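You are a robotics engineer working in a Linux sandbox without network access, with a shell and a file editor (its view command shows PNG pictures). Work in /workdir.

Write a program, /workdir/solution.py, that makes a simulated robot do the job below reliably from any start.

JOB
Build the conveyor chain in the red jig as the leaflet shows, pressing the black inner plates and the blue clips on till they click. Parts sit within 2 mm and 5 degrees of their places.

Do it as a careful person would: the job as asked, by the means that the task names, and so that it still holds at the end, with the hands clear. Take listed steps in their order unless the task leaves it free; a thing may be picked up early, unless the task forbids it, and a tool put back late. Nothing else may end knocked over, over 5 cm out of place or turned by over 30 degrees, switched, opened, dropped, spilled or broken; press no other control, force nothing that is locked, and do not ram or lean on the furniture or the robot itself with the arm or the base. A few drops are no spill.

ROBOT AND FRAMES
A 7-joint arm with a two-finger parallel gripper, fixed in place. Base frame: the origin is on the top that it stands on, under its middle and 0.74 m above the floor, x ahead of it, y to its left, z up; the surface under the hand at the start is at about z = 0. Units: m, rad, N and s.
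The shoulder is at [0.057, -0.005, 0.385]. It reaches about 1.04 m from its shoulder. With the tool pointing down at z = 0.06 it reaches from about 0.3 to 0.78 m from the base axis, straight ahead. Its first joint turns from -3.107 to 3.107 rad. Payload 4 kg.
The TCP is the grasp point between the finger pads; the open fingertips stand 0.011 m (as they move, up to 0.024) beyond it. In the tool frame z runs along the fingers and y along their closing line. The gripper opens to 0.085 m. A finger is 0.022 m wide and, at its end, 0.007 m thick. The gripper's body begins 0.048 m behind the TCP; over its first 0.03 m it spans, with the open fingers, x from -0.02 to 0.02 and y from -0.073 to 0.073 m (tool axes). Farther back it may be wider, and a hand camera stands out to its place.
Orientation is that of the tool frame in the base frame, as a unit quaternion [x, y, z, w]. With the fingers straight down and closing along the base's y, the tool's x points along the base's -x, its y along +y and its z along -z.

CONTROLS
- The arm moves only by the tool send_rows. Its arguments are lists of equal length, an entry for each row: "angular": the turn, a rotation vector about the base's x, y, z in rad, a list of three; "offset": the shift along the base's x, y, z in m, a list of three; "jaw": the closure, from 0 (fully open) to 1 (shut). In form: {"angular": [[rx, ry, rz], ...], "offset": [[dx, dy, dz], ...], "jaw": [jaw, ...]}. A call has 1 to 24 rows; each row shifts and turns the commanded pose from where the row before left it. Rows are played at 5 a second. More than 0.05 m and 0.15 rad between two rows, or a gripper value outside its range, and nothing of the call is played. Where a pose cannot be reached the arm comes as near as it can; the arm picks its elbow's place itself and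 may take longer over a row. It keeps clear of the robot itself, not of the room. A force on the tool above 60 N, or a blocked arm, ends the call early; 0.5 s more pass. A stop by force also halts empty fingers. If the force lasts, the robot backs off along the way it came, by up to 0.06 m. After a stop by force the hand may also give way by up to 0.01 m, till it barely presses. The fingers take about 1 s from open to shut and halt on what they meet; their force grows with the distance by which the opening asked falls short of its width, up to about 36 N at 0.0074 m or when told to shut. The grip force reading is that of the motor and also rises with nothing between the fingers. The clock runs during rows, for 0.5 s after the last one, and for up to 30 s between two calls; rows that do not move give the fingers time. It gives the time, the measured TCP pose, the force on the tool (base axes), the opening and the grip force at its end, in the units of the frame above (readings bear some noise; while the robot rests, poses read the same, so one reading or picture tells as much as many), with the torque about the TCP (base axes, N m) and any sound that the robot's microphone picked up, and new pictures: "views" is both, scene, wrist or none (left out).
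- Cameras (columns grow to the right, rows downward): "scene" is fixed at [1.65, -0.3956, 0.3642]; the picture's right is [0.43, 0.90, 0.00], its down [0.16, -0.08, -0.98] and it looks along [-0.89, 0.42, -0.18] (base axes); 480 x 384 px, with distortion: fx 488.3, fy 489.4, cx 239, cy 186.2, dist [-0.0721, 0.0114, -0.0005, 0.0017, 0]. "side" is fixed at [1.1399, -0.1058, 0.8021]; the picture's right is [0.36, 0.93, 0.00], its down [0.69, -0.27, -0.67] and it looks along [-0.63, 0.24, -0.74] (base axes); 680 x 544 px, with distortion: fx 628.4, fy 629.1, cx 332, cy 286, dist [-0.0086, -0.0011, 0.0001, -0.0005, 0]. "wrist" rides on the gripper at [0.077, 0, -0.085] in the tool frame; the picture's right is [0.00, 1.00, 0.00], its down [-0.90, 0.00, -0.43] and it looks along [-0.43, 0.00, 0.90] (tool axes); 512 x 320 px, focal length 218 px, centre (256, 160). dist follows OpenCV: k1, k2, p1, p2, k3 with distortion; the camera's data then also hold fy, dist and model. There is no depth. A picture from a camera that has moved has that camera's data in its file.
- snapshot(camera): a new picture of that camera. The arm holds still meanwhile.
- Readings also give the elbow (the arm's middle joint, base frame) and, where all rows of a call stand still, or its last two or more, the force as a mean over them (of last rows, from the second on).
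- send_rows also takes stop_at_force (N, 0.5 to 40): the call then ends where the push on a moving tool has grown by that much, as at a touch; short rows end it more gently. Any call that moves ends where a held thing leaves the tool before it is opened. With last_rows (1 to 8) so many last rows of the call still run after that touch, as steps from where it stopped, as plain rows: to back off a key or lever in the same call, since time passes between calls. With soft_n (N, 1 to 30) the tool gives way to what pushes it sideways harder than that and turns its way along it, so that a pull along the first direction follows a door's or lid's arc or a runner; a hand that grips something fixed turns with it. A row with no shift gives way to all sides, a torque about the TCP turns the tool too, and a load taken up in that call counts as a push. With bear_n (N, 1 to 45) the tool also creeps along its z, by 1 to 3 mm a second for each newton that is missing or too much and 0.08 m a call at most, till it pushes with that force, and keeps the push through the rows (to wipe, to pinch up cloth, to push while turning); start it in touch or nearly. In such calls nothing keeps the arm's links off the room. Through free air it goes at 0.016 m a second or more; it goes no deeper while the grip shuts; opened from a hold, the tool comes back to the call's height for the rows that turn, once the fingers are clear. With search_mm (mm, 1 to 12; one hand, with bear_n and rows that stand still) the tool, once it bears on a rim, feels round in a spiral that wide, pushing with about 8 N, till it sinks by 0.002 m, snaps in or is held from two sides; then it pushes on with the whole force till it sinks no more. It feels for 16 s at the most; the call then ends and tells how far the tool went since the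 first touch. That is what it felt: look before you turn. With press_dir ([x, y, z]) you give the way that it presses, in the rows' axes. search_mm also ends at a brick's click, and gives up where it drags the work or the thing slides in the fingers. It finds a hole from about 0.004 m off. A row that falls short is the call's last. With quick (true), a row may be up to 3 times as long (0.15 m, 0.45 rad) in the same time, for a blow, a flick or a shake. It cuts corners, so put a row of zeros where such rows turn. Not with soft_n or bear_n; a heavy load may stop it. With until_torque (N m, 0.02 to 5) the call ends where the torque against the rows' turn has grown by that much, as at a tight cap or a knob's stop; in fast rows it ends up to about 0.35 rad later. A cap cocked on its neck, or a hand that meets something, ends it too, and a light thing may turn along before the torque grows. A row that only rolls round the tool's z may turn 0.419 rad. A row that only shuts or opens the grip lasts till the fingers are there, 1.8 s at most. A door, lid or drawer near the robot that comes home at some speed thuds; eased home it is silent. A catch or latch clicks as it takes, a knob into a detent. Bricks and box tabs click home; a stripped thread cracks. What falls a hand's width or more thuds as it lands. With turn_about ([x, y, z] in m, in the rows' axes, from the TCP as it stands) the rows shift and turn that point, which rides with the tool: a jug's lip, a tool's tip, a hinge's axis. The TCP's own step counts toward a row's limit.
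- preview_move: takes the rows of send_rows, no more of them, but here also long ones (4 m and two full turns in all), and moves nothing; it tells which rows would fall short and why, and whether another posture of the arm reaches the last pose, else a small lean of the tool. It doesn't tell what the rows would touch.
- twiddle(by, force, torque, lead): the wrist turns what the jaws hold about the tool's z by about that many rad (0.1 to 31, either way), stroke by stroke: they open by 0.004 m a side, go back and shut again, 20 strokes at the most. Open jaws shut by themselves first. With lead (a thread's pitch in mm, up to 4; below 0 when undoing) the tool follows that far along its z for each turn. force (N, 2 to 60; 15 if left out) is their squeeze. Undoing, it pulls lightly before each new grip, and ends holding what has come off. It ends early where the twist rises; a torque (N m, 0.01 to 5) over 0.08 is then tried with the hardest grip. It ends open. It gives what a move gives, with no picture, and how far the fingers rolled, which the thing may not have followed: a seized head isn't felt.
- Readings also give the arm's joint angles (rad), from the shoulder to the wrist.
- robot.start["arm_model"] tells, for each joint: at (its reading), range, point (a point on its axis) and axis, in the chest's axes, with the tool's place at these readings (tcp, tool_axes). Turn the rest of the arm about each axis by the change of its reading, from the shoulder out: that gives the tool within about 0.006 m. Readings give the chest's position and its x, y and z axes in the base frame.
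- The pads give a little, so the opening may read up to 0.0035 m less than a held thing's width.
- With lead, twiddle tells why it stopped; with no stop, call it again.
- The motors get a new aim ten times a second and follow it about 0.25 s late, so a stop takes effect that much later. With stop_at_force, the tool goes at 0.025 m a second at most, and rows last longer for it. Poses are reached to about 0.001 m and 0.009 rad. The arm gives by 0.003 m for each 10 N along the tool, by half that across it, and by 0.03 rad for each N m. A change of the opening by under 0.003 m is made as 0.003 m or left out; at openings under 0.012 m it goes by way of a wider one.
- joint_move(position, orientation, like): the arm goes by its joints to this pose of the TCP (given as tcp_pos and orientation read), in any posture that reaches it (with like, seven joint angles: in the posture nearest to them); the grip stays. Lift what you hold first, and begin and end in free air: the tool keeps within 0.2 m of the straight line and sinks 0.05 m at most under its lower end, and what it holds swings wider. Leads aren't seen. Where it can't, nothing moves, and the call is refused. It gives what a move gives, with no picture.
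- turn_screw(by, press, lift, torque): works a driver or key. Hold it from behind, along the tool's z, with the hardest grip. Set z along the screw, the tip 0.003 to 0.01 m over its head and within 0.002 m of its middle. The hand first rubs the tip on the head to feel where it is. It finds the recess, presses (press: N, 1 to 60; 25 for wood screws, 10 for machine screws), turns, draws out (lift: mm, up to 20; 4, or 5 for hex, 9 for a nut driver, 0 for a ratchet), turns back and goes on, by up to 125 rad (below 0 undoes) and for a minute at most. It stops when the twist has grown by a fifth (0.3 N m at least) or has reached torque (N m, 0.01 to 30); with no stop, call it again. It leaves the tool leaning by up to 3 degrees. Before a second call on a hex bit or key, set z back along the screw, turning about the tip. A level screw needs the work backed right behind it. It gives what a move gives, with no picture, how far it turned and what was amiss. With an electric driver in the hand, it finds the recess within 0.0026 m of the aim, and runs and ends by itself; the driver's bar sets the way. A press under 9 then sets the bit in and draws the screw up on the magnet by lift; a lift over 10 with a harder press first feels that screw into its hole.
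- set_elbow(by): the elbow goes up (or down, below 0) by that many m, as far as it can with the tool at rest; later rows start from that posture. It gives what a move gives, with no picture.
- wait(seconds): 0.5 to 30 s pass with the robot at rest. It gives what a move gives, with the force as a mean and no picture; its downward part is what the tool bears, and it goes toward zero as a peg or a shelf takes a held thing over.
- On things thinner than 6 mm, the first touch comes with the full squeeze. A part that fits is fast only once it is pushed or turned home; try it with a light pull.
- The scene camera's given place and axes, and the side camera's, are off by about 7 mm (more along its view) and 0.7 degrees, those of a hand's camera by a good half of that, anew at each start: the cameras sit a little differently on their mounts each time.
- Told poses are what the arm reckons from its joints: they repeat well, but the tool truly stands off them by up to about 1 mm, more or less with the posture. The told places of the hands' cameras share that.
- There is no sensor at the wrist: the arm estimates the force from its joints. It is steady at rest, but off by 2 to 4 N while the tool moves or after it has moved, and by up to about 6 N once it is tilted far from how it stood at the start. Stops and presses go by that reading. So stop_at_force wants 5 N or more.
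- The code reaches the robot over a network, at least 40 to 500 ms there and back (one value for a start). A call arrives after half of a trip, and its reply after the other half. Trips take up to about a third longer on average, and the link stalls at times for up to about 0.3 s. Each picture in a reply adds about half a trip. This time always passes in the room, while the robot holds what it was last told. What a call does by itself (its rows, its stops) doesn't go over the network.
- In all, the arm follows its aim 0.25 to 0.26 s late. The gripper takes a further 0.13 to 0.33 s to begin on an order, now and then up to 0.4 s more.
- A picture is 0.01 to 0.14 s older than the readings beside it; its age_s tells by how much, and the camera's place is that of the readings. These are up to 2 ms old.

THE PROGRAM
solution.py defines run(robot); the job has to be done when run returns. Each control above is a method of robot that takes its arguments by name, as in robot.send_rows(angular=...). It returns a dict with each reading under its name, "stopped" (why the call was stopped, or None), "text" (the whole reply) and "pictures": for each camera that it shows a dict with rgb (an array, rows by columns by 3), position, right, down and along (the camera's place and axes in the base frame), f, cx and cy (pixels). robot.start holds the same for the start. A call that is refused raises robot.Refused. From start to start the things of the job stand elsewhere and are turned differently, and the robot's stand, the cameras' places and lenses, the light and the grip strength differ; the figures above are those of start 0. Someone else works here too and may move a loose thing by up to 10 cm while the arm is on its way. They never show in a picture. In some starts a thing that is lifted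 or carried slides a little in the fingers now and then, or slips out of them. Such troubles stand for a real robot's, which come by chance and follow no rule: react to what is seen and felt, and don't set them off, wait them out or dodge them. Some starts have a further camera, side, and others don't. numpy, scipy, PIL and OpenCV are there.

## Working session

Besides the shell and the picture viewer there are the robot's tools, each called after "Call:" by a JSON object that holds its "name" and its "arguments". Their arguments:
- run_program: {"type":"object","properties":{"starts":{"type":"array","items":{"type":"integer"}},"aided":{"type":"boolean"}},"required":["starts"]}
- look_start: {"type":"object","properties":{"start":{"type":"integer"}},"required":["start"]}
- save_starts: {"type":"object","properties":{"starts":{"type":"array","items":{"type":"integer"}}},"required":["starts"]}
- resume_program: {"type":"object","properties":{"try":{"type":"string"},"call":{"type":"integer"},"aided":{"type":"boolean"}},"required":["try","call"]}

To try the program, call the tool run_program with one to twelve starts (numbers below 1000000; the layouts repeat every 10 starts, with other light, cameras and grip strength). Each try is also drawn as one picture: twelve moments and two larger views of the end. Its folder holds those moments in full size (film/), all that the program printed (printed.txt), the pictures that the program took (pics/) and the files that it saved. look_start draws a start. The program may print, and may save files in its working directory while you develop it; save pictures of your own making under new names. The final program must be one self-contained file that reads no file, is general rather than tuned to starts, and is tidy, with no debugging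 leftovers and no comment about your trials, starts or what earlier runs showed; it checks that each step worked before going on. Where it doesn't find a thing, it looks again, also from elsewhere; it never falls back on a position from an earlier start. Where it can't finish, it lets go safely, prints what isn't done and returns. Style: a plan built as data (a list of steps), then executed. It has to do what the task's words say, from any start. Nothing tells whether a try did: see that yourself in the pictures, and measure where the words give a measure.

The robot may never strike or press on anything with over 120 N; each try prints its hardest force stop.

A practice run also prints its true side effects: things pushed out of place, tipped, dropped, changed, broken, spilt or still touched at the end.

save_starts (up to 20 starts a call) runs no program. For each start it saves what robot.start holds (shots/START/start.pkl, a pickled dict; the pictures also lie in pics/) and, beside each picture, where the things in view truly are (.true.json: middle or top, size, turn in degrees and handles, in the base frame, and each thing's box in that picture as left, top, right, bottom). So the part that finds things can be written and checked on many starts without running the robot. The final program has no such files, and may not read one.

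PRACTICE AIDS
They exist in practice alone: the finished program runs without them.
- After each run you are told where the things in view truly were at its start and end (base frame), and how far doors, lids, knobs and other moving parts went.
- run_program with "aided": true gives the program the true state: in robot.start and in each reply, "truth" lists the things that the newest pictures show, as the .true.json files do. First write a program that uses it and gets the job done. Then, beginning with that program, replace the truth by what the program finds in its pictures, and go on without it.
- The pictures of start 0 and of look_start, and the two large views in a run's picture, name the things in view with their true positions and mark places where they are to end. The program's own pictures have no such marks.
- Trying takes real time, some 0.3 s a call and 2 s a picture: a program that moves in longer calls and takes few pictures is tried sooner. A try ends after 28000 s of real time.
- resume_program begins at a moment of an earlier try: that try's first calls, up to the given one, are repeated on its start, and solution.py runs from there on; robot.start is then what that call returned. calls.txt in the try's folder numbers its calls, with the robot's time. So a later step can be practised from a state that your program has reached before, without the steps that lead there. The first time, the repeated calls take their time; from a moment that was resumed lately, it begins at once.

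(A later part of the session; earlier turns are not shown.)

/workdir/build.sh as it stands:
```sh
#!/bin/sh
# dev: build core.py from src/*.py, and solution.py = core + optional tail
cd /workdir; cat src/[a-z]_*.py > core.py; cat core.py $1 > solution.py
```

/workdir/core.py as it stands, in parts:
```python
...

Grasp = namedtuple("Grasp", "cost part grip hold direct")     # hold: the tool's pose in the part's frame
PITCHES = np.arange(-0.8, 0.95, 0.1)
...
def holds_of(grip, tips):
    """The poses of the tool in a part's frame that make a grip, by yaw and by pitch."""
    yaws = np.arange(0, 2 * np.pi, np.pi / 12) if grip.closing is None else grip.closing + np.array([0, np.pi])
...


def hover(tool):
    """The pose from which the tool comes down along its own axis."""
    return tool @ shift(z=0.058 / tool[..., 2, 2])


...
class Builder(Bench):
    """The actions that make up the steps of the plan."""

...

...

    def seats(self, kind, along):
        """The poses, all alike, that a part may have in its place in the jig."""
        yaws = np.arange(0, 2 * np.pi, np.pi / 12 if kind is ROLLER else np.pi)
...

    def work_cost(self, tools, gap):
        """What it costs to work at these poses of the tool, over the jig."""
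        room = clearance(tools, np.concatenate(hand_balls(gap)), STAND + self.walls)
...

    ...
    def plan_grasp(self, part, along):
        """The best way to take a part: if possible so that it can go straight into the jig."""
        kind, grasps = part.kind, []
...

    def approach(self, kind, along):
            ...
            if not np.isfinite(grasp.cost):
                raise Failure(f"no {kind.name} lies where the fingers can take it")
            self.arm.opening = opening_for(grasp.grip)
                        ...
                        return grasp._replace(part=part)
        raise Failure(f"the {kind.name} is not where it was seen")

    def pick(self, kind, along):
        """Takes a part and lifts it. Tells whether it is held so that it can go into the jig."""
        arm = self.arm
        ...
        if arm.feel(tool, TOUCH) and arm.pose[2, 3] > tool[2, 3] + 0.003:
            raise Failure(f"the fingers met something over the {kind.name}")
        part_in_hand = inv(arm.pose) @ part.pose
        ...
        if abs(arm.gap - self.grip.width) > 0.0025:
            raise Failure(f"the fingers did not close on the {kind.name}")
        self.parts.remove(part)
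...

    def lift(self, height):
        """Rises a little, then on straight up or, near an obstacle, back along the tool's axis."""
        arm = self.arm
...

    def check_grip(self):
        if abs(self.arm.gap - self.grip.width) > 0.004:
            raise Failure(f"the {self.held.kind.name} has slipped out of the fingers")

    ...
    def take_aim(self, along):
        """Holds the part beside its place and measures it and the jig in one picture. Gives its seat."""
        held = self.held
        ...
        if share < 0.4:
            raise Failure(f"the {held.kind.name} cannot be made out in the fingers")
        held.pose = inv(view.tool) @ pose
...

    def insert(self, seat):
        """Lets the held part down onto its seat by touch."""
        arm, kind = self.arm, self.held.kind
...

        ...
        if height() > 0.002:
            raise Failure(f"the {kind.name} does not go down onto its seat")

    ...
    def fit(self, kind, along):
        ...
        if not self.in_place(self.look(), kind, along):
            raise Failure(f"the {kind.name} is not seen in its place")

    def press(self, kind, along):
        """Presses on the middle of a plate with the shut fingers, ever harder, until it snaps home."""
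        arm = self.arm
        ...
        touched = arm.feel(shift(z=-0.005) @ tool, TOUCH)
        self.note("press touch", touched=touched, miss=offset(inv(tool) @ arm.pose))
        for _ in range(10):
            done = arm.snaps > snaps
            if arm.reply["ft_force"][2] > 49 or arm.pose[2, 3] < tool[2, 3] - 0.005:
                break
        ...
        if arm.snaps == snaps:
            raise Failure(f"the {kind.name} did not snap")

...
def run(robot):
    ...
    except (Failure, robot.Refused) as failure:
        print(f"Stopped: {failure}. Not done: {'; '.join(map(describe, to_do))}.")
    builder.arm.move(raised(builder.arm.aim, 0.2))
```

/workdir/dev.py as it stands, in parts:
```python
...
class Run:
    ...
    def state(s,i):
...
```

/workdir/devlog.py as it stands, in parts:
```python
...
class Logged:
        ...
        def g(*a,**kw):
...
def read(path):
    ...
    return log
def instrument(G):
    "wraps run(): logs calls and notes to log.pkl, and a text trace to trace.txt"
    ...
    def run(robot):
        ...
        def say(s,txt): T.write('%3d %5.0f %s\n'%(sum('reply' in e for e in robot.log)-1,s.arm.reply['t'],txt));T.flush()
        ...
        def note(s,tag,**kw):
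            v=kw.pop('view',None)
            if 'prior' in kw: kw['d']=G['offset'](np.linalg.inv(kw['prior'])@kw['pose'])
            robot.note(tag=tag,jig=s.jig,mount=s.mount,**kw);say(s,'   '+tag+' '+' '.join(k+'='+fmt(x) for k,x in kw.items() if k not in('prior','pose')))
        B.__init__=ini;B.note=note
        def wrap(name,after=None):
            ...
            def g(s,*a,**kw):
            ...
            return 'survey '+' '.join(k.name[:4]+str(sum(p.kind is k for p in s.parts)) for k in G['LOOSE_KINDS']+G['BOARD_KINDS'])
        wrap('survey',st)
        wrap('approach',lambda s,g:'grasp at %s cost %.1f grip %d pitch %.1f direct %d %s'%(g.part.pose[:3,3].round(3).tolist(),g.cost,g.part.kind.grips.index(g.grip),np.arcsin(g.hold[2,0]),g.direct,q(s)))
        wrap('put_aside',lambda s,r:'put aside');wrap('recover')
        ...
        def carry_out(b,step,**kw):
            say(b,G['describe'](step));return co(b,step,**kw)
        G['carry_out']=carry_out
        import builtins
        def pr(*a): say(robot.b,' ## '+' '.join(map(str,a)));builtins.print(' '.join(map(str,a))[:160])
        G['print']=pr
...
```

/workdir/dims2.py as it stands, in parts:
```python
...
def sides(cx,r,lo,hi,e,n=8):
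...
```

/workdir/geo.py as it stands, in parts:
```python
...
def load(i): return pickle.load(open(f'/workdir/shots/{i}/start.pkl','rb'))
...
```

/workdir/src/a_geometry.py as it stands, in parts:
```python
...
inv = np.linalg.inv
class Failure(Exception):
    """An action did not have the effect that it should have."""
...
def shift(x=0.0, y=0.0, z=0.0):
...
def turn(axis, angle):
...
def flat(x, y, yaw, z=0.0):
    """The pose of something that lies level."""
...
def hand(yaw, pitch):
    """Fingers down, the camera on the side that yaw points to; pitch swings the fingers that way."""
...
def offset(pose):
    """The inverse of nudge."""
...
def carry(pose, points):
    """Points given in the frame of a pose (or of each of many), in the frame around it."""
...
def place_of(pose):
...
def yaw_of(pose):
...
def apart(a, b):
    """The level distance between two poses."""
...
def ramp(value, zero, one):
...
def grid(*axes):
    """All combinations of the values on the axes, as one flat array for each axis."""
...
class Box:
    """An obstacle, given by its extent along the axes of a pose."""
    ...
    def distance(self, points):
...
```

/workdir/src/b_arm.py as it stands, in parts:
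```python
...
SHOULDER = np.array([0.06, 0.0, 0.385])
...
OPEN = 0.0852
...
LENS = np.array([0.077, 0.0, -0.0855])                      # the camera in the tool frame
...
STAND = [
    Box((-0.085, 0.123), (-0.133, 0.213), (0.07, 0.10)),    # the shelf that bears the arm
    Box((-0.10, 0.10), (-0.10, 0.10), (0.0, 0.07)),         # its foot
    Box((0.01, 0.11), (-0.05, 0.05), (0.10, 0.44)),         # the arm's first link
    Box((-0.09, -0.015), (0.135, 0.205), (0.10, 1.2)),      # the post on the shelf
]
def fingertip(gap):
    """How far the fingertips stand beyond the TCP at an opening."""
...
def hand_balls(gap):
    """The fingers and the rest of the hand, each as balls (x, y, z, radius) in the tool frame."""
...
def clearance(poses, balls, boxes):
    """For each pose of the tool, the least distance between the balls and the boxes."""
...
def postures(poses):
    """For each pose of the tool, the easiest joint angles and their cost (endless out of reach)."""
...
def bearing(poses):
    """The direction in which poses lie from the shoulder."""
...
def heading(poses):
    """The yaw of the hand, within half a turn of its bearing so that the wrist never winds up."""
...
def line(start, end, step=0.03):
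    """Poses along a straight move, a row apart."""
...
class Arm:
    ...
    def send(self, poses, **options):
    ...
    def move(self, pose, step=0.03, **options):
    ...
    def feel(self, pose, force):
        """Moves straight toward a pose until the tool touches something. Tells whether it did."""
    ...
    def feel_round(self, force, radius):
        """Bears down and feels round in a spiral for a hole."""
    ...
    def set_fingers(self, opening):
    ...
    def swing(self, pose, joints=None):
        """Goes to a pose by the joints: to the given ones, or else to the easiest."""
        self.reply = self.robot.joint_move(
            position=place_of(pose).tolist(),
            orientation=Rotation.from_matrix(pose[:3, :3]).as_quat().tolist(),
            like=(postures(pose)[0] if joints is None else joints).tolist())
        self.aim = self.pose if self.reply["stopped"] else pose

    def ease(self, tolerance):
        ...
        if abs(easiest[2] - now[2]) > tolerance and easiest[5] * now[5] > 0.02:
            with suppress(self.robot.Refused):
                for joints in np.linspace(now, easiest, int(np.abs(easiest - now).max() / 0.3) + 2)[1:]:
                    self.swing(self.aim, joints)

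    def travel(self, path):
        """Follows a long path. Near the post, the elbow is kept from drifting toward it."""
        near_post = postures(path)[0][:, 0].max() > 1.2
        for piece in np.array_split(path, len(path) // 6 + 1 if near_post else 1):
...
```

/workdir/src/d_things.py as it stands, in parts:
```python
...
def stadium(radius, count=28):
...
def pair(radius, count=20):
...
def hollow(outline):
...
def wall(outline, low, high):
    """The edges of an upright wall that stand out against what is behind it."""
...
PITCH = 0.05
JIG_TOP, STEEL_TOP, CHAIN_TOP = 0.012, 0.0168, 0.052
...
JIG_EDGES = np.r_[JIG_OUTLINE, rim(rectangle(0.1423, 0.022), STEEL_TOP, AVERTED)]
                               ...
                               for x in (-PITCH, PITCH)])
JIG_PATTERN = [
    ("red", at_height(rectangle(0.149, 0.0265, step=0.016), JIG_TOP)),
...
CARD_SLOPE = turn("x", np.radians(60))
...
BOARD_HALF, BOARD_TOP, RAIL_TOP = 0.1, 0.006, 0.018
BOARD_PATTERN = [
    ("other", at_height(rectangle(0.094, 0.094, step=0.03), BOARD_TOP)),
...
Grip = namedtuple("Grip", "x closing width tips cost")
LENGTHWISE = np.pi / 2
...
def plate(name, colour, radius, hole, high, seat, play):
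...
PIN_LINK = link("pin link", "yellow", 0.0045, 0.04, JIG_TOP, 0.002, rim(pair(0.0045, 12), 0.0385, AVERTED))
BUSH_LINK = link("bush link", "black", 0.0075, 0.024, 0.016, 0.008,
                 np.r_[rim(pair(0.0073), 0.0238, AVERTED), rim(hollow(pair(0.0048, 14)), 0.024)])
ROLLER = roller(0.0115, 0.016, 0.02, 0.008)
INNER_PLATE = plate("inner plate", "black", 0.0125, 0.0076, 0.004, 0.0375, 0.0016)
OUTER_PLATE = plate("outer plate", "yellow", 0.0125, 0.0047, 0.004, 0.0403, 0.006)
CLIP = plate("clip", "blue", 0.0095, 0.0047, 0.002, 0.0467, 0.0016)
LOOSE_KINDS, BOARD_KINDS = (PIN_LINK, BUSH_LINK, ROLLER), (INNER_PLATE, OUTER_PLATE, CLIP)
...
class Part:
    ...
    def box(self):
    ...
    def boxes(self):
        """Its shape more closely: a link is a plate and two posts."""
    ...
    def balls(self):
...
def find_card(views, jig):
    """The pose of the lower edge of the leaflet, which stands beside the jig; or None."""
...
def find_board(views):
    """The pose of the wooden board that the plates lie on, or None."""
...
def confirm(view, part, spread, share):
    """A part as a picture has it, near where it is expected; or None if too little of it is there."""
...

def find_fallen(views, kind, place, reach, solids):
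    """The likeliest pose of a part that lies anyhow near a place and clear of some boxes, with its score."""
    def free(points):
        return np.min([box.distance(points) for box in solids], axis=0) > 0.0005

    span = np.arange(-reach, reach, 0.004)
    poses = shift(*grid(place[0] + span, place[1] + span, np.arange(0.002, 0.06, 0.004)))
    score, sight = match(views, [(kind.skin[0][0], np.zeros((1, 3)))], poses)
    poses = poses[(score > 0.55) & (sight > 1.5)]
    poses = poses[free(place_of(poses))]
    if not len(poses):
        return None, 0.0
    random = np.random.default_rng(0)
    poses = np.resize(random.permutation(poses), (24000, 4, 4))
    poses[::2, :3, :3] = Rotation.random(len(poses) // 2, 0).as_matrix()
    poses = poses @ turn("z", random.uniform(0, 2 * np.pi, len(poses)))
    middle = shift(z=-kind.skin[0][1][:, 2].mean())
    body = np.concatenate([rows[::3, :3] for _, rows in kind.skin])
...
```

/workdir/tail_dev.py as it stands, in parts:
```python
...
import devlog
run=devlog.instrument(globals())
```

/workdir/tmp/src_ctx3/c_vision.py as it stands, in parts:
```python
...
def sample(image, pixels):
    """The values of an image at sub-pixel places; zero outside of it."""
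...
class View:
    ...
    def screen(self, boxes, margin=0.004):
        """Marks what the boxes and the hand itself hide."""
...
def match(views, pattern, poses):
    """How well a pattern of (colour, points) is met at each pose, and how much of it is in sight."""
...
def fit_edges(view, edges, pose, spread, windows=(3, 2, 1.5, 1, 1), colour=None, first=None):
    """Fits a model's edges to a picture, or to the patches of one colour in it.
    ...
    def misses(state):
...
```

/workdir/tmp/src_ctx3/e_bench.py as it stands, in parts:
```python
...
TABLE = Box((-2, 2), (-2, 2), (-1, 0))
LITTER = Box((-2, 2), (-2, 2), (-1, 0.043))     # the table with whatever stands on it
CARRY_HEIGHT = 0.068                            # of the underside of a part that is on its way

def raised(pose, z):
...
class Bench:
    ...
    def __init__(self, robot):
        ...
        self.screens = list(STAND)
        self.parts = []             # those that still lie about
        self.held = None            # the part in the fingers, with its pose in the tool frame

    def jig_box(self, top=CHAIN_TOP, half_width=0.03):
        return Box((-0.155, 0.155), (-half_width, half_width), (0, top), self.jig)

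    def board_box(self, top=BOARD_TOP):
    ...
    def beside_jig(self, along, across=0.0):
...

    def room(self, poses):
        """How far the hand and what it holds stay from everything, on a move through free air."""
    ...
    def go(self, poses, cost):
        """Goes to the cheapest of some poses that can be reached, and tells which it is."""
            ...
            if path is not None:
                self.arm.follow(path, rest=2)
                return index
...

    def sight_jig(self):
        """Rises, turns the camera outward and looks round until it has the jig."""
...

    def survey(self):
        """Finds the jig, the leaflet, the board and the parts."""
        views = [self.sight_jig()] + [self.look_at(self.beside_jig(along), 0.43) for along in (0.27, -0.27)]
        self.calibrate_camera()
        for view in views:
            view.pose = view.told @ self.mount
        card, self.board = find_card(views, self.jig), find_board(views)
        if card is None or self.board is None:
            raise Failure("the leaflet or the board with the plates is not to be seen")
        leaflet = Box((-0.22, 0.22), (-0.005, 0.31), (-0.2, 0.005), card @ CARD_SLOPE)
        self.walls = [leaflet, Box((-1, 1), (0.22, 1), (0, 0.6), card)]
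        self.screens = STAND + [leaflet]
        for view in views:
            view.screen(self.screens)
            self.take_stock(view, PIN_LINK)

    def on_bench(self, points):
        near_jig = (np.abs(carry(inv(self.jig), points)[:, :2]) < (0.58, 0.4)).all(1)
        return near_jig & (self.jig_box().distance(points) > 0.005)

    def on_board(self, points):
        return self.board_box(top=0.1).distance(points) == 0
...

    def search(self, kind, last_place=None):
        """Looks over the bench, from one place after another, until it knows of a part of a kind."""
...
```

```bash
cd /workdir && python3 - <<'E'
def sub(path,a,b,n=1):
    s=open(path).read();assert s.count(a)>=1,(path,a);open(path,'w').write(s.replace(a,b,n))
p='src/b_arm.py'
sub(p,'''        self.reply = self.robot.joint_move(
            position=place_of(pose).tolist(),
            orientation=Rotation.from_matrix(pose[:3, :3]).as_quat().tolist(),
            like=(postures(pose)[0] if joints is None else joints).tolist())
        self.aim = self.pose if self.reply["stopped"] else pose
''','''        with suppress(self.robot.Refused):
            self.reply = self.robot.joint_move(
                position=place_of(pose).tolist(),
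                orientation=Rotation.from_matrix(pose[:3, :3]).as_quat().tolist(),
                like=(postures(pose)[0] if joints is None else joints).tolist())
            self.aim = self.pose if self.reply["stopped"] else pose
''')
sub(p,'''            with suppress(self.robot.Refused):
                for joints in np.linspace(now, easiest, int(np.abs(easiest - now).max() / 0.3) + 2)[1:]:
                    self.swing(self.aim, joints)
''','''            for joints in np.linspace(now, easiest, int(np.abs(easiest - now).max() / 0.3) + 2)[1:]:
                self.swing(self.aim, joints)
''')
p='src/d_things.py'
sub(p,'''JIG_PATTERN = [''','''JIG_SOLIDS = (
    [((-0.155, 0.155), (-0.03, 0.03), (0, JIG_TOP))]
    + [((-0.1423, 0.1423), y, (0, STEEL_TOP)) for y in ((-0.022, -0.0137), (0.0137, 0.022))]
    + [(x, (-0.022, 0.022), (0, STEEL_TOP)) for x in ((-0.1423, -0.0885), (-0.0115, 0.0115), (0.0885, 0.1423))]
    + [((x - 0.004, x + 0.004), (-0.004, 0.004), (0, 0.029)) for x in (-0.125, 0.125)]
)
JIG_PATTERN = [''')
sub(p,'''BOARD_PATTERN = [''','''RAIL = (-0.0355, 0.0355), (-0.0085, 0.0085), (BOARD_TOP - RAIL_TOP, 0)     # as it lies under its plate
BOARD_PATTERN = [''')
sub(p,'''def find_fallen(views, kind, place, reach, solids):
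    """The likeliest pose of a part that lies anyhow near a place and clear of some boxes, with its score."""
    def free(points):
        return np.min([box.distance(points) for box in solids], axis=0) > 0.0005

    span = np.arange(-reach, reach, 0.004)
    poses = shift(*grid(place[0] + span, place[1] + span, np.arange(0.002, 0.06, 0.004)))
    score, sight = match(views, [(kind.skin[0][0], np.zeros((1, 3)))], poses)
    poses = poses[(score > 0.55) & (sight > 1.5)]
    poses = poses[free(place_of(poses))]
    if not len(poses):
        return None, 0.0
    random = np.random.default_rng(0)
    poses = np.resize(random.permutation(poses), (24000, 4, 4))
''','''def find_fallen(views, kind, middle, reach, solids):
    """The likeliest part that lies anyhow within reach (x, y) of a pose, clear of some boxes; and its score."""
    def free(points):
        return np.min([box.distance(points) for box in solids], axis=0) > 0.0005

    points = carry(middle, np.stack(grid(*[np.arange(-r, r, 0.004) for r in reach], np.arange(0.002, 0.06, 0.004)), 1))
    found, seen = 0.0, 0.0
    for view in views:
        pixels = view.pixels(carry(inv(view.pose), points))
        found = found + sample(view.colours[kind.skin[0][0]] * view.clear, pixels)
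        seen = seen + sample(view.clear, pixels)
    points = points[(found > 0.55 * seen) & (seen > 1.5)]
    points = points[free(points)]
    if not len(points):
        return None, 0.0
    random = np.random.default_rng(0)
    poses = shift(*random.choice(points, 24000).T)
''')
s=open(p).read()
i=s.index('    middle = shift(z=-kind.skin');s=s[:i]+s[i:].replace('middle','origin');open(p,'w').write(s)

p='src/e_bench.py'
sub(p,'''        self.parts = []             # those that still lie about
''','''        self.fixtures = []          # the boxes of the jig, of the chain so far and of bare rails
        self.parts = []             # those that still lie about
''')
sub(p,'''    def jig_box(self, top=CHAIN_TOP, half_width=0.03):
        return Box((-0.155, 0.155), (-half_width, half_width), (0, top), self.jig)
''','''    def jig_box(self, half_width=0.03):
        return Box((-0.155, 0.155), (-half_width, half_width), (0, CHAIN_TOP), self.jig)
''')
sub(p,'''    def room(self, poses):''','''    def stock(self, kind):
        return [part for part in self.parts if part.kind is kind]

    def solids(self, but=None):
        """The boxes of all that stands on the table."""
        loose = [box for part in self.parts if part is not but for box in part.boxes]
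        return STAND + self.walls + [self.board_box()] + self.fixtures + loose

    def room(self, poses):''')
sub(p,'self.arm.follow(path, rest=2)','self.arm.travel(path)')
sub(p,'''    def sight_jig(self):''','''    def look_round(self, place):
        """Pictures of a place from four sides."""
        views = []
        for yaw, pitch in ((0, -0.25), (0, 0.85), (1.57, 0.85), (1.57, -0.25)):
            with suppress(Failure):
                views.append(self.look_at(place, 0.22, bearing(shift(*place)) + yaw, pitch))
        return views

    def unwind(self):
        """If the wrist has turned inside out, turns it back, high over the jig."""
        if abs(postures(self.arm.aim)[0][4] - self.arm.joints[4]) > 2:
            high = flat(*SHOULDER[:2], bearing(self.jig)) @ shift(0.40, 0, 0.42) @ hand(0, 0.3)
            self.go(high[None], np.zeros(1))
            self.arm.swing(high)

    def sight_jig(self):''')
s=open(p).read()
a=s.index('    def survey(self):');b=s.index('    def on_bench');c=s.index('    def search(self')
s=s[:a]+'''    def survey(self):
        """Finds the jig, the leaflet, the board and the parts."""
        views = [self.sight_jig()] + [self.look_at(self.beside_jig(along), 0.43) for along in (0.27, -0.27)]
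        self.calibrate_camera()
        for view in views:
            view.pose = view.told @ self.mount
        elsewhere = [(0, 0.15), (0, -0.15), (0.4, 0), (-0.4, 0)]
        while (card := find_card(views, self.jig)) is None or (board := find_board(views)) is None:
            if not elsewhere:
                raise Failure("the leaflet or the board with the plates is not to be seen")
            views.append(self.look_at(self.beside_jig(*elsewhere.pop()), 0.48))
        leaflet = Box((-0.22, 0.22), (-0.005, 0.31), (-0.2, 0.005), card @ CARD_SLOPE)
        self.board = board
        self.walls = [leaflet, Box((-1, 1), (0.22, 1), (0, 0.6), card)]
        self.screens = STAND + [leaflet]
        self.fixtures = [Box(*extent, self.jig) for extent in JIG_SOLIDS]
        for view in views:
            view.screen(self.screens)
            self.take_stock(view, PIN_LINK)

'''+s[b:c]+'''    def track_down(self, kind, place):
        """Looks all round a place for a part that may lie anyhow. Gives the pictures, and the part or None."""
        for _ in range(2):
            views = self.look_round(place)
            part, score = find_fallen(views, kind, shift(*place[:2]), (0.12, 0.12), self.solids())
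            self.note("fallen", kind=kind.name, place=place, pose=None if part is None else part.pose, score=score,
                      views=views, solids=self.solids())
            if score < 0.25 or np.linalg.norm(part.centre - place) < 0.07:
                break
            place = part.centre
        if score < 0.4:
            return views, None
        self.parts.append(part)
        return views, part

    def search(self, kind, last_place=None):
        """Looks over the bench, from one place after another, until it knows of a part of a kind."""
        places = [] if last_place is None else [last_place]
        places += [place_of(self.board)] * (kind in BOARD_KINDS)
        places += [self.beside_jig(along, across) for along in (0, 0.2, -0.2, 0.38, -0.38) for across in (-0.1, 0.1)]
        views, ruled_out = [], [self.jig_box()]
        while places and not self.stock(kind):
            with suppress(Failure):
                views.append(self.look_at(places.pop(0), 0.28))
                board = find_board(views[-1:])
                self.board = self.board if board is None else board
                self.take_stock(views[-1], kind)
        while not self.stock(kind):
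            guess, _ = find_fallen(views, kind, self.jig, BENCH_REACH, self.solids() + ruled_out)
            if guess is None or len(ruled_out) > 3:
                raise Failure(f"no {kind.name} is to be seen")
            self.track_down(kind, guess.centre)
            ruled_out.append(Box(*[(-0.06, 0.06)] * 3, guess.pose))


'''
s=s.replace("[:, :2]) < (0.58, 0.4)).all(1)","[:, :2]) < BENCH_REACH).all(1)").replace('''CARRY_HEIGHT = 0.068 ''','''BENCH_REACH = (0.58, 0.4)                       # how far along and across from the jig its parts may lie
CARRY_HEIGHT = 0.068 ''')
open(p,'w').write(s)
E
cat > src/f_builder.py <<'E'
# ---------------------------------------------------------------------------- the work

Grasp = namedtuple("Grasp", "cost part grip hold direct")     # hold: the tool's pose in the part's frame
PITCHES = np.arange(-0.8, 0.95, 0.1)
TOUCH = 8.0


def holds_of(grip):
    """The poses of the tool in a part's frame that make a grip, by yaw and by pitch."""
    yaws = np.arange(0, 2 * np.pi, np.pi / 12) if grip.closing is None else grip.closing + np.array([0, np.pi])
    pad = 0.008
    centre = shift(grip.x, 0, grip.tips + pad * np.cos(PITCHES) + 0.011 * np.abs(np.sin(PITCHES)))
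    return centre @ hand(yaws[:, None], PITCHES) @ shift(z=pad - fingertip(grip.width))


def hover(tool):
    """The pose from which the tool comes down along its own axis."""
    return tool @ shift(z=0.058 / np.minimum(tool[..., 2, 2], -0.5))


def opening_for(grip):
    return min(grip.width + 0.018, OPEN)


class Builder(Bench):
    """The actions that make up the steps of the plan."""

    def __init__(self, robot):
        super().__init__(robot)
        self.grip = None
        self.astray = None      # the place near which the part in work was lost
        self.misses = []        # poses of the tool that failed to get it

    def note(self, tag, **values):
        pass

    # ------------------------------------------------------------------------ taking a part

    def seats(self, kind, along):
        """The poses, all alike, that a part may have in its place in the jig."""
        yaws = np.arange(0, 2 * np.pi, np.pi / 12 if kind is ROLLER else np.pi)
        return self.jig @ flat(along, 0, yaws, kind.seat)

    def work_cost(self, tools, gap):
        """What it costs to work at these poses of the tool, over the jig."""
        body = hand_balls(gap)[1]
        room = clearance(tools, body, STAND + self.walls)
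        free = (room > 0.012) & (clearance(tools, body, self.solids()) > 0.003)
        return postures(tools)[1] + np.where(free, 3 * ramp(room, 0.08, 0.012), np.inf)

    def grip_cost(self, part, grip):
        """The poses of the tool that make a grip on a part as it lies, and what each costs."""
        fingers, body = hand_balls(opening_for(grip))
        fingers = np.r_[fingers, hand_balls(grip.width)[0][::4]]
        solids = [box for box in self.solids(but=part) if box.distance(part.centre) < 0.35]
        solids += [part.boxes[1 if grip.x > 0 else 2]] if grip.x else []      # a link's other post
        near = [box for box in solids if box.distance(part.centre) < 0.15]
        tools = part.pose @ holds_of(grip)
        for _ in range(2):
            tools = shift(z=np.maximum(-clearance(tools, fingers, near + [TABLE]), 0)) @ tools
        above = hover(tools)
        track = np.stack([tools, (2 * tools + above) / 3, (tools + 2 * above) / 3, above, shift(z=0.012) @ tools])
        beside = [box for box in near if box.top > part.balls[:, 2].min()] + STAND
        room = np.minimum(clearance(track, fingers, beside), clearance(track, body, solids + [TABLE]) - 0.006).min(0)
        bite = fingertip(grip.width) - place_of(inv(tools) @ part.pose @ shift(grip.x, 0, part.kind.high))[..., 2]
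        cost = grip.cost + postures(tools)[1] + postures(above)[1] / 2 + 3 * np.arccos(-0.999 * tools[..., 2, 2]) ** 2
        cost += 5 * ramp(room, 0.012, 0.002) + 20 * ramp(room, 0.002, 0.0) + 8 * ramp(bite, 0.002, -0.003)
        cost += 0.1 * np.abs(heading(tools) - heading(self.arm.aim))
        for miss in self.misses:
            cost += 10 * (np.abs(tools[..., :3, 1] @ miss[:3, 1]) * (tools[..., :3, 2] @ miss[:3, 2]) > 0.96)
        return tools, np.where((room > -0.0005) & (bite > -0.003) & (tools[..., 2, 2] < -0.55), cost, np.inf)

    def plan_grasp(self, part, along):
        """The best way to take a part: if possible so that it can go straight into the jig."""
        grasps = []
        for grip in part.kind.grips:
            tools, cost = self.grip_cost(part, grip)
            seating = self.work_cost(self.seats(part.kind, along)[:, None] @ holds_of(grip)[0], grip.width).min(0)
            direct = np.isfinite(seating) & (np.abs(PITCHES - 0.05) < 0.7) & (part.level and not grip.x)
            cost += np.where(direct, seating, 8.0 if part.kind in LOOSE_KINDS else 25.0)
            best = np.unravel_index(cost.argmin(), cost.shape)
            grasps.append(Grasp(cost[best], part, grip, inv(part.pose) @ tools[best], direct[best[1]]))
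        return min(grasps, key=lambda grasp: grasp.cost)

    def look_again(self, part):
        """The part as it shows from above its place; None if it is not there."""
        view, kind = self.look(), part.kind
        self.parts.remove(part)
        near = [new for new in self.take_stock(view, kind) if apart(new.pose, part.pose) < 0.02]
        if not near and (new := confirm(view, part, (0.002, 0.002, 0.001, 0, 0, 0.06), 0.45)):
            near.append(new)
            self.parts.append(new)
        for new in near:
            twist = yaw_of(new.pose) - yaw_of(part.pose)
            left = 0.0 if kind is ROLLER else wrap(twist, np.pi)
            if new.kind is kind and apart(new.pose, part.pose) < 0.006 and abs(left) < 0.2:
                new.pose = new.pose @ turn("z", left - twist)
                return new
        return None

    def approach(self, kind, along, fallen):
        """Brings the open fingers over a part (the fallen one, if there is one); gives the grasp."""
        seat, last_place = self.jig @ shift(along), None
        self.unwind()
        for _ in range(6):
            self.search(kind, last_place)
            grasp = min((self.plan_grasp(part, along) for part in self.stock(kind)),
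                        key=lambda grasp: grasp.cost + 8 * apart(grasp.part.pose, seat) - 100 * (grasp.part is fallen))
            if not np.isfinite(grasp.cost):
                last_place = grasp.part.centre
                self.parts = [part for part in self.parts if part.kind is not kind]
                raise Failure(f"no {kind.name} lies where the fingers can take it")
            self.arm.opening = opening_for(grasp.grip)
            self.go(hover(grasp.part.pose @ grasp.hold)[None], np.zeros(1))
            if not grasp.part.level:
                return grasp
            part, last_place = self.look_again(grasp.part), grasp.part.centre
            if part is None and grasp.part is fallen:
                self.parts.append(fallen)
                return grasp
            others = [box for other in self.parts if other is not part for box in other.boxes] + STAND
            if part and clearance(part.pose @ grasp.hold, hand_balls(self.arm.gap)[0], others) > -0.001:
                return grasp._replace(part=part)
        raise Failure(f"the {kind.name} is not where it was seen")

    def pick(self, kind, along, fallen):
        """Takes a part and lifts it. Tells whether it is held so that it can go into the jig."""
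        arm = self.arm
        _, part, self.grip, hold, direct = self.approach(kind, along, fallen)
        tool = part.pose @ hold
        self.parts.remove(part)
        self.astray = part.centre
        self.misses.append(tool)
        if abs(part.pose[2, 3] - RAIL_TOP) < 0.002 and self.on_board(part.centre):
            self.fixtures.append(Box(*RAIL, part.pose))
        arm.move(tool @ shift(z=-0.045), rest=2)
        if arm.feel(tool, TOUCH) and arm.pose[2, 3] > tool[2, 3] + 0.003:
            raise Failure(f"the fingers met something over the {kind.name}")
        in_hand = inv(arm.pose) @ part.pose
        arm.set_fingers(0.0)
        if abs(arm.gap - self.grip.width) > 0.0025:
            raise Failure(f"the fingers did not close on the {kind.name}")
        in_hand[1, 3] = inv(hold)[1, 3]
        self.held, self.astray, self.misses = Part(kind, in_hand), None, []
        self.lift(max(CARRY_HEIGHT + 0.002 - part.balls[:, 2].min(), 0.025))
        return direct

    def lift(self, height):
        """Rises a little, then on straight up or, near an obstacle, back along the tool's axis."""
        arm = self.arm
        clear = shift(z=0.012) @ arm.aim
        ends = np.array([shift(z=height) @ arm.aim, clear @ shift(z=(height - 0.012) / clear[2, 2])])
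        room = clearance(ends, np.concatenate(hand_balls(arm.gap)), STAND + self.walls)
        end = ends[0 if room[0] > min(room[1], 0.012) else 1]
        arm.follow(np.concatenate([line(arm.aim, clear, 0.004), line(clear, end, 0.015)]))

    def withdraw(self):
        """Rises until the fingers are above all that stands on the table."""
        self.lift(max(CARRY_HEIGHT + 0.025 - self.arm.aim[2, 3], 0.04))

    def slipped(self):
        return abs(self.arm.gap - self.grip.width) > 0.004

    def check_grip(self):
        if self.slipped():
            raise Failure(f"the {self.held.kind.name} has slipped out of the fingers")

    # ------------------------------------------------------------------------ setting a part down

    def let_go(self):
        self.arm.set_fingers(self.arm.gap + 0.009)
        self.held = None
        self.withdraw()

    def put_aside(self):
        """Stands the held part on a free spot beside the jig, where it is easy to take again."""
        arm, held = self.arm, self.held
        along, across, yaw = grid(np.arange(-0.2, 0.21, 0.04), (-0.14, -0.11, -0.085, 0.085, 0.11, 0.14),
                                  np.arange(0, 2 * np.pi, np.pi / 4))
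        places = self.jig @ flat(along, across, yaw)
        tools = places @ inv(held.pose)
        room = np.minimum(clearance(tools, np.concatenate(hand_balls(arm.gap + 0.009)), self.solids()),
                          clearance(places, np.array([(x, 0, 0.01, 0.015) for x in (-0.04, 0, 0.04)]), self.solids()))
        regrasp = postures(places @ hand(LENGTHWISE * np.array([[1], [-1]]), 0.0))[1].min(0)
        cost = postures(tools)[1] + regrasp + 4 * ramp(room, 0.04, 0.01) + 3 * apart(tools, arm.aim)
        index = self.go(shift(z=CARRY_HEIGHT) @ tools, np.where(room > 0.008, cost, np.inf))
        self.check_grip()
        arm.feel(shift(z=-0.008) @ tools[index], TOUCH)
        self.check_grip()
        self.let_go()
        self.parts.append(Part(held.kind, places[index]))

    def take_aim(self, along):
        """Holds the part beside its place and measures it and the jig in one picture. Gives its seat."""
        held = self.held
        seats = self.seats(held.kind, along)
        x, y = grid((-0.04, 0.0, 0.04), (-0.065, 0.065))
        aside = carry(turn("z", yaw_of(self.jig)), np.c_[x, y, np.full(len(x), CARRY_HEIGHT - held.kind.seat)])
        tools = seats @ inv(held.pose)
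        poses = shift(*aside.T) @ tools[:, None]
        eyes, centres = carry(poses, LENS[None])[..., 0, :], place_of(poses @ held.pose)
        behind = eyes + (centres - eyes) * eyes[..., 2:] / (eyes - centres)[..., 2:]
        clutter = np.min([box.distance(behind) for box in self.solids()], axis=0)
        far_side = y * place_of(inv(self.jig) @ self.arm.aim)[1] < 0
        cost = self.work_cost(tools, self.arm.gap) + 0.3 * np.abs(heading(tools) - heading(self.arm.aim))
        cost = (cost[:, None] + self.work_cost(poses, self.arm.gap) + 2 * ramp(clutter, 0.04, 0.0)
                + 20 * tools[:, :3, 0] @ aside.T + 3 * far_side)
        index = self.go(poses.reshape(-1, 4, 4), cost.ravel()) // len(aside)
        self.check_grip()
        view = self.look()
        view.screen([], margin=0.002)
        part = confirm(view, Part(held.kind, view.tool @ held.pose), (0.0015, 0.0015, 0.0006, 0.015, 0.015, 0.02), 0.3)
        self.note("inhand", view=view, prior=view.tool @ held.pose, pose=part.pose if part else view.tool @ held.pose, kind=held.kind.name)
        if part is None:
            raise Failure(f"the {held.kind.name} cannot be made out in the fingers")
        held.pose = inv(view.tool) @ part.pose
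        view.screen(self.screens + [part.box, self.jig_box(half_width=0.0125)])
        jig, _ = fit_edges(view, JIG_EDGES, self.jig, (0.0005, 0.0005, 0.0005, 0, 0, 0.002), (1.5, 1, 1))
        return jig @ inv(self.jig) @ seats[index]

    def insert(self, seat):
        """Lets the held part down onto its seat by touch."""
        arm, kind = self.arm, self.held.kind
        tool = seat @ inv(self.held.pose)

        def height():
            self.check_grip()
            return arm.pose[2, 3] - tool[2, 3]

        over = shift(z=CARRY_HEIGHT - kind.seat) @ tool
        arm.follow(np.concatenate([line(arm.aim, over, 0.02), line(over, shift(z=0.058 - kind.seat) @ tool)]), rest=2)
        for force in (TOUCH, 1.5 * TOUCH):
            if height() > 0.0015:
                arm.feel(shift(z=-0.004) @ tool, force)
                self.note("touch" if force == TOUCH else "touch2", miss=offset(inv(seat) @ arm.pose @ self.held.pose))
        if height() > kind.play:
            arm.feel_round(TOUCH, 0.003)
            self.note("search", miss=offset(inv(seat) @ arm.pose @ self.held.pose), text=arm.reply["text"].split("\n")[-1][:200])
        if height() > kind.play + 0.0005:
            raise Failure(f"the {kind.name} does not go down onto its seat")

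    def in_place(self, view, seated):
        """Whether a picture shows a part on its seat."""
        part = confirm(view, seated, (0.001, 0.001, 0.001, 0, 0, 0.02), 0.4)
        pose, share = fit_edges(view, seated.kind.edges, seated.pose, (0.001, 0.001, 0.001, 0, 0, 0.02)); self.note("placed", view=view, d=offset(inv(seated.pose) @ pose), share=share, colour=match([view], seated.kind.pattern[:1], pose), ok=part is not None)
        return part is not None and apart(part.pose, seated.pose) < 0.0025

    # ------------------------------------------------------------------------ the steps

    def fit(self, kind, along):
        """Puts a part in its place in the jig. One that went astray is looked for first."""
        seated, fallen = Part(kind, self.seats(kind, along)[0]), None
        if self.astray is not None:
            views, fallen = self.track_down(kind, self.astray)
            self.astray = None
            if sum(self.in_place(view, seated) for view in views) >= 3:
                self.parts = [part for part in self.parts if part is not fallen]
                self.fixtures += seated.boxes
                return
        self.arm.snaps = 0
        for _ in range(4):
            if self.held is None and not self.pick(kind, along, fallen):
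                self.put_aside()
        if self.held is None:
            raise Failure(f"the {kind.name} cannot be held so that it fits the jig")
        self.insert(self.take_aim(along))
        self.astray = seated.centre
        self.let_go()
        if not self.in_place(self.look(), seated):
            raise Failure(f"the {kind.name} is not seen in its place")
        self.astray = None
        self.fixtures += seated.boxes

    def press(self, kind, along):
        """Presses on the middle of a plate with the shut fingers, ever harder, until it snaps home."""
        arm = self.arm
        yaws = np.arange(0, 2 * np.pi, np.pi / 4)
        tools = self.jig @ shift(along, 0, kind.seat + kind.high + fingertip(0.0)) @ hand(yaws, 0.0)
        cost = self.work_cost(tools, 0.0) + np.linalg.norm(tools[:, :3, 0] - arm.aim[:3, 0], axis=1)
        tool = tools[self.go(shift(z=CARRY_HEIGHT - kind.seat) @ tools, cost)]
        arm.set_fingers(0.0)
        arm.feel(shift(z=-0.005) @ tool, TOUCH)
        self.note("press touch", miss=offset(inv(tool) @ arm.pose))
        for _ in range(10):
            snapped = arm.snaps > 0
            arm.send(np.array([shift(z=-0.0035) @ arm.aim] * 2))
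            if arm.reply.get("heard"): self.note("press", force=arm.reply["ft_force"], miss=offset(inv(tool) @ arm.pose)[:3], heard=arm.reply.get("heard"))
            if snapped or arm.reply["stopped"] or arm.reply["ft_force"][2] > 49 or arm.pose[2, 3] < tool[2, 3] - 0.005:
                break
        self.withdraw()
        if not arm.snaps:
            raise Failure(f"the {kind.name} did not snap")

    def recover(self, keep_hold):
        """Gets the hand back into free air after a failure, and notes where a part was lost."""
        arm = self.arm
        if self.held is not None and self.slipped():
            self.astray, self.held = place_of(arm.pose @ self.held.pose) * (1, 1, 0), None
        if self.held is None and arm.gap > 0.003 and arm.opening < arm.gap:
            arm.set_fingers(arm.gap + 0.009)
        if arm.aim[2, 3] < CARRY_HEIGHT + 0.015:
            self.withdraw()
        if self.held is not None and not keep_hold:
            self.put_aside()
            self.astray = self.parts.pop().centre
        if self.held is None:
            arm.opening = OPEN


# ---------------------------------------------------------------------------- the plan

Step = namedtuple("Step", "text action arguments")


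def steps(kind, places, *actions):
    return [Step(f"{action.__name__} the {kind.name} at {place:+d} mm", action, (kind, place / 1000))
            for place in places for action in actions]


PLAN = [
    Step("survey the bench", Builder.survey, ()),
    *steps(PIN_LINK, (-50, 50), Builder.fit),
    *steps(BUSH_LINK, (-100, 0, 100), Builder.fit),
    *steps(ROLLER, (-125, -75, -25, 25, 75, 125), Builder.fit),
    *steps(INNER_PLATE, (-100, 0, 100), Builder.fit, Builder.press),
    *steps(OUTER_PLATE, (-50, 50), Builder.fit),
    *steps(CLIP, (-50, 50), Builder.fit, Builder.press),
]
ATTEMPTS = 8


def carry_out(builder, step):
    """Does a step, if need be in several attempts. Tells whether it is done."""
    for attempt in range(1, ATTEMPTS + 1):
        try:
            step.action(builder, *step.arguments)
            return True
        except Failure as failure:
            print(f"{step.text}, attempt {attempt}: {failure}")
            with suppress(Failure):
                builder.recover(keep_hold=attempt % 2 == 1)
    return False


def run(robot):
    builder = Builder(robot)
    for number, step in enumerate(PLAN):
        if not carry_out(builder, step):
            print("Not done: " + "; ".join(step.text for step in PLAN[number:]))
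            break
    with suppress(Failure):
        builder.go(raised(builder.arm.aim, 0.2)[None], np.zeros(1))
E
python3 - <<'E'
s=open('/workdir/devlog.py').read()
s=s.replace("v=kw.pop('view',None)","v=kw.pop('view',None);kw.pop('views',None);so=kw.pop('solids',None)")
s=s.replace("robot.note(tag=tag,jig=s.jig,mount=s.mount,**kw);","""robot.note(tag=tag,jig=s.jig,mount=s.mount,solids=so and [(w.half,w.into) for w in so],**kw)
            if tag=='fallen':
                if kw['pose'] is not None: kw['at']=(np.linalg.inv(s.jig)@kw['pose'])[:3,3];kw['tilt']=np.degrees(np.arccos(min(1,kw['pose'][2,2])))
                kw['place']=(np.linalg.inv(s.jig)@np.r_[kw['place'],1])[:3]
            """)
s=s.replace("wrap('survey',st)","wrap('survey',st);G['PLAN'][0]=G['PLAN'][0]._replace(action=B.survey)")
s=s.replace("say(b,G['describe'](step))","robot.step=step;say(b,step.text)")
s=s.replace("def instrument(G):","def instrument(G,drops=0):")
s=s.replace("        import builtins\n","""        if drops:
            A=G['Arm'];fo=A.follow;rng=np.random.default_rng(int(time.time()*1000)%2**31)
            def follow(a,poses,**kw):
                b=robot.b
                if b.held is not None and not b.slipped() and len(poses)>2 and rng.random()<drops*min(1,len(poses)/10):
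                    n=rng.integers(2,min(len(poses),20)+1)
                    if (poses[n-1]@b.held.pose)[2,3]>.04:
                        rows=a.rows(poses[:n]);j=float(G['ramp'](a.gap+.012,G['OPEN'],0))
                        for k in (-1,-2): rows['jaw'][k]=j
                        a.reply=robot.send_rows(**rows);a.aim=poses[n-1];a.set_fingers(a.gap+.006);a.set_fingers(0)
                        raise G['Failure']('DROP injected')
                return fo(a,poses,**kw)
            A.follow=follow
        import builtins
""")
open('/workdir/devlog.py','w').write(s)
E
sed 's/globals())/globals(),drops=0.25)/' tail_dev.py > tail_drop.py; ./build.sh tail_dev.py; OMP_NUM_THREADS=1 python3 - <<'E'
from dev import *
for d in ('runs/010_start8','runs/010_start3','runs/010_start0'):
    R=Run(d);b=R.b;R.state(21);b.fixtures=[Box(*e,b.jig) for e in JIG_SOLIDS]
    for p in b.parts:
        t=time.time();g=b.plan_grasp(p,.05)
        print(d[9:],p.kind.name,p.pose[:3,3].round(3),'cost %.1f grip %d pitch %.1f direct %d'%(g.cost,p.kind.grips.index(g.grip),np.arcsin(g.hold[2,0]),g.direct),'lift %.1f'%(1000*np.abs(g.hold[2,3]-holds_of(g.grip)[0,np.abs(PITCHES+np.arcsin(g.hold[2,0])).argmin(),2,3])),'%.1fs'%(time.time()-t))
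E
```

```text
start8 roller [ 0.203  0.439 -0.   ] cost 0.1 grip 0 pitch -0.0 direct 1 lift 0.0 0.1s
start8 roller [ 0.131  0.063 -0.   ] cost 6.5 grip 0 pitch -0.6 direct 1 lift 0.0 0.1s
start8 pin link [ 0.65   0.213 -0.   ] cost 0.1 grip 0 pitch -0.0 direct 1 lift 0.0 0.2s
start8 pin link [ 0.764  0.265 -0.   ] cost 0.4 grip 0 pitch 0.2 direct 1 lift 0.0 0.2s
start8 bush link [ 0.657  0.357 -0.   ] cost 0.1 grip 0 pitch -0.0 direct 1 lift 0.0 0.2s
start8 roller [ 0.288  0.09  -0.   ] cost 0.3 grip 0 pitch -0.3 direct 1 lift 0.0 0.1s
start8 roller [ 0.566  0.316 -0.   ] cost 0.0 grip 0 pitch -0.0 direct 1 lift 0.0 0.1s
start8 bush link [ 0.447  0.354 -0.   ] cost 0.2 grip 0 pitch -0.0 direct 1 lift 0.0 0.2s
start8 bush link [0.401 0.16  0.   ] cost 0.4 grip 0 pitch -0.0 direct 1 lift 0.0 0.3s
start8 roller [ 0.234  0.332 -0.   ] cost 0.1 grip 0 pitch -0.0 direct 1 lift 0.0 0.1s
start8 roller [ 0.471  0.025 -0.   ] cost 0.0 grip 0 pitch -0.0 direct 1 lift 0.0 0.1s
start8 inner plate [0.103 0.286 0.018] cost 4.7 grip 0 pitch -0.6 direct 1 lift 0.0 0.0s
start8 inner plate [0.105 0.341 0.018] cost 0.2 grip 0 pitch -0.1 direct 1 lift 0.0 0.0s
start8 inner plate [0.101 0.231 0.018] cost 8.9 grip 1 pitch -0.5 direct 1 lift 0.0 0.0s
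start8 outer plate [-0.001  0.345  0.018] cost 0.4 grip 0 pitch -0.2 direct 1 lift 0.0 0.0s
start8 outer plate [-0.005  0.234  0.018] cost 9.1 grip 1 pitch -0.5 direct 1 lift 0.0 0.0s
start8 clip [-0.003  0.29   0.018] cost 8.6 grip 1 pitch -0.2 direct 1 lift 0.0 0.0s
start8 clip [0.    0.4   0.018] cost 0.4 grip 0 pitch -0.2 direct 1 lift 0.0 0.0s
start3 roller [ 0.258  0.038 -0.   ] cost 0.6 grip 0 pitch -0.4 direct 1 lift 0.0 0.1s
start3 pin link [ 0.675  0.145 -0.   ] cost 0.1 grip 0 pitch -0.0 direct 1 lift 0.0 0.2s
start3 pin link [ 0.589  0.324 -0.   ] cost 0.1 grip 0 pitch -0.0 direct 1 lift 0.0 0.2s
start3 bush link [ 0.751  0.137 -0.   ] cost 0.2 grip 0 pitch -0.0 direct 1 lift 0.0 0.2s
start3 bush link [0.748 0.045 0.   ] cost 0.3 grip 0 pitch -0.0 direct 1 lift 0.0 0.2s
start3 roller [ 0.795  0.255 -0.   ] cost 0.2 grip 0 pitch 0.2 direct 1 lift 0.0 0.1s
start3 roller [ 0.698  0.264 -0.   ] cost 0.0 grip 0 pitch -0.0 direct 1 lift 0.0 0.1s
start3 bush link [0.413 0.356 0.   ] cost 0.3 grip 0 pitch -0.1 direct 1 lift 0.0 0.2s
start3 roller [ 0.324  0.305 -0.   ] cost 0.1 grip 0 pitch -0.0 direct 1 lift 0.0 0.1s
start3 roller [ 0.504  0.306 -0.   ] cost 0.1 grip 0 pitch -0.0 direct 1 lift 0.0 0.1s
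start3 roller [ 0.435  0.29  -0.   ] cost 0.7 grip 0 pitch 0.1 direct 1 lift 0.0 0.1s
start3 inner plate [0.153 0.333 0.018] cost 0.2 grip 0 pitch -0.1 direct 1 lift 0.0 0.0s
start3 inner plate [0.141 0.28  0.018] cost 0.9 grip 0 pitch -0.5 direct 1 lift 0.0 0.0s
start3 inner plate [0.128 0.226 0.018] cost 8.1 grip 0 pitch 0.7 direct 1 lift 0.0 0.0s
start3 outer plate [0.05  0.357 0.018] cost 0.2 grip 0 pitch -0.1 direct 1 lift 0.0 0.0s
start3 outer plate [0.024 0.249 0.018] cost 8.7 grip 1 pitch -0.4 direct 1 lift 0.0 0.0s
start3 clip [0.037 0.304 0.018] cost 1.1 grip 0 pitch -0.2 direct 1 lift 0.0 0.0s
start3 clip [0.062 0.411 0.018] cost 0.2 grip 0 pitch -0.1 direct 1 lift 0.0 0.0s
start0 pin link [ 0.715  0.016 -0.   ] cost 0.2 grip 0 pitch -0.0 direct 1 lift 0.0 0.2s
start0 roller [ 0.59   0.371 -0.   ] cost 0.2 grip 0 pitch -0.0 direct 1 lift 0.0 0.1s
start0 roller [ 0.55   0.298 -0.   ] cost 0.2 grip 0 pitch -0.0 direct 1 lift 0.0 0.1s
start0 roller [0.346 0.342 0.   ] cost 0.2 grip 0 pitch -0.0 direct 1 lift 0.0 0.1s
start0 bush link [0.746 0.312 0.   ] cost 0.6 grip 0 pitch -0.3 direct 1 lift 0.0 0.2s
start0 bush link [0.787 0.107 0.   ] cost 0.3 grip 0 pitch 0.1 direct 1 lift 0.0 0.2s
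start0 bush link [ 0.887  0.209 -0.   ] cost 9.7 grip 1 pitch 0.4 direct 0 lift 0.0 0.2s
start0 roller [ 0.723  0.249 -0.   ] cost 0.2 grip 0 pitch -0.0 direct 1 lift 0.0 0.1s
start0 roller [ 0.641  0.228 -0.   ] cost 5.3 grip 0 pitch -0.5 direct 1 lift 0.0 0.1s
start0 pin link [ 0.414  0.045 -0.   ] cost 0.3 grip 0 pitch -0.1 direct 1 lift 0.0 0.2s
start0 roller [ 0.396  0.269 -0.   ] cost 0.2 grip 0 pitch -0.0 direct 1 lift 0.0 0.1s
start0 inner plate [0.274 0.178 0.018] cost 0.5 grip 0 pitch -0.3 direct 1 lift 0.0 0.0s
start0 inner plate [0.275 0.233 0.018] cost 0.3 grip 0 pitch -0.1 direct 1 lift 0.0 0.0s
start0 inner plate [0.272 0.123 0.018] cost 0.6 grip 0 pitch -0.3 direct 1 lift 0.0 0.0s
start0 outer plate [0.168 0.236 0.018] cost 0.8 grip 0 pitch -0.4 direct 1 lift 0.0 0.0s
start0 outer plate [0.166 0.125 0.018] cost 1.6 grip 0 pitch -0.6 direct 1 lift 0.0 0.0s
start0 clip [0.167 0.181 0.018] cost 3.3 grip 0 pitch -0.5 direct 1 lift 0.0 0.0s
start0 clip [0.17  0.291 0.018] cost 0.4 grip 0 pitch -0.2 direct 1 lift 0.0 0.0s
```

```bash
cd /workdir && cat > tmp/sub.py <<'E'
def sub(path,a,b,n=1):
    path='/workdir/src/'+path+'.py' if '/' not in path else path
    s=open(path).read();assert s.count(a)>=1,(path,a);open(path,'w').write(s.replace(a,b,n))
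E
OMP_NUM_THREADS=1 python3 - <<'E'
import sys;sys.path.insert(0,'tmp')
from sub import sub
sub('b_arm','(0, side * 0.052, -0.07, 0.022)','(0, side * (0.044 + 0.094 * gap), -0.07, 0.022)')
sub('d_things','''def plate(name, colour, radius, hole, high, seat, play):
    edges = np.r_[wall(stadium(radius), 0, high), wall(hollow(pair(hole, 14)), 0, high)]
    grips = [Grip(0.0, 0.0, 2 * radius, -high, 0.0), Grip(0.0, LENGTHWISE, PITCH + 2 * radius, -0.0045, 8.0)]
''','''def plate(name, colour, radius, hole, high, seat, play):
    edges = np.r_[wall(stadium(radius), 0, high), wall(hollow(pair(hole, 14)), 0, high)]
    overhangs = PITCH / 2 + radius > RAIL[0][1]     # if not, the fingertips have to stay above the rail's ends
    grips = [Grip(0.0, 0.0, 2 * radius, -high, 0.0),
             Grip(0.0, LENGTHWISE, PITCH + 2 * radius, *((-0.0045, 8.0) if overhangs else (0.0003, 25.0)))]
''')
sub('f_builder','''            cost += np.where(direct, seating, 8.0 if''','''            cost += np.where(direct, seating + 4 * ramp(PITCHES, -0.35, -0.65), 8.0 if''')
import pickle,glob,collections,numpy as np
G=collections.defaultdict(list)
for d in sorted(glob.glob('runs/010_start*')):
    L=[e for e in pickle.load(open(d+'/log.pkl','rb')) if 'reply' in e and e['name']=='send_rows']
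    for e in L:
        if e['kw']['jaw'][-1]==1 and e['reply']['finger_gap']>.003: G[round(e['reply']['finger_gap']*500)].append(e['reply']['finger_gap']*1000)
for k in sorted(G): print(len(G[k]),min(G[k]),max(G[k]))
E
```

```text
8 8.8 8.8
8 14.8 14.8
2 15.100000000000001 16.0
45 18.700000000000003 18.9
5 19.2 19.2
265 22.3 22.9
147 24.7 24.9
7 25.2 25.3
1 28.0 28.0
1 50.4 50.4
1 52.3 52.3
102 58.7 58.9
1 60.5 60.5
126 64.8 64.9
1 72.7 72.7
19 74.89999999999999 74.89999999999999
```

```bash
cd /workdir && OMP_NUM_THREADS=1 python3 - <<'E'
import sys;sys.path.insert(0,'tmp')
from sub import sub
sub('f_builder','''                last_place = grasp.part.centre
                self.parts = [''','''                self.parts = [''')
sub('f_builder','if abs(arm.gap - self.grip.width) > 0.0025:','if abs(arm.gap + 0.0002 - self.grip.width) > 0.0013:')
E
./build.sh tail_drop.py; python3 -m pyflakes core.py 2>&1 | head
```

```text
python3.13: No module named pyflakes
```

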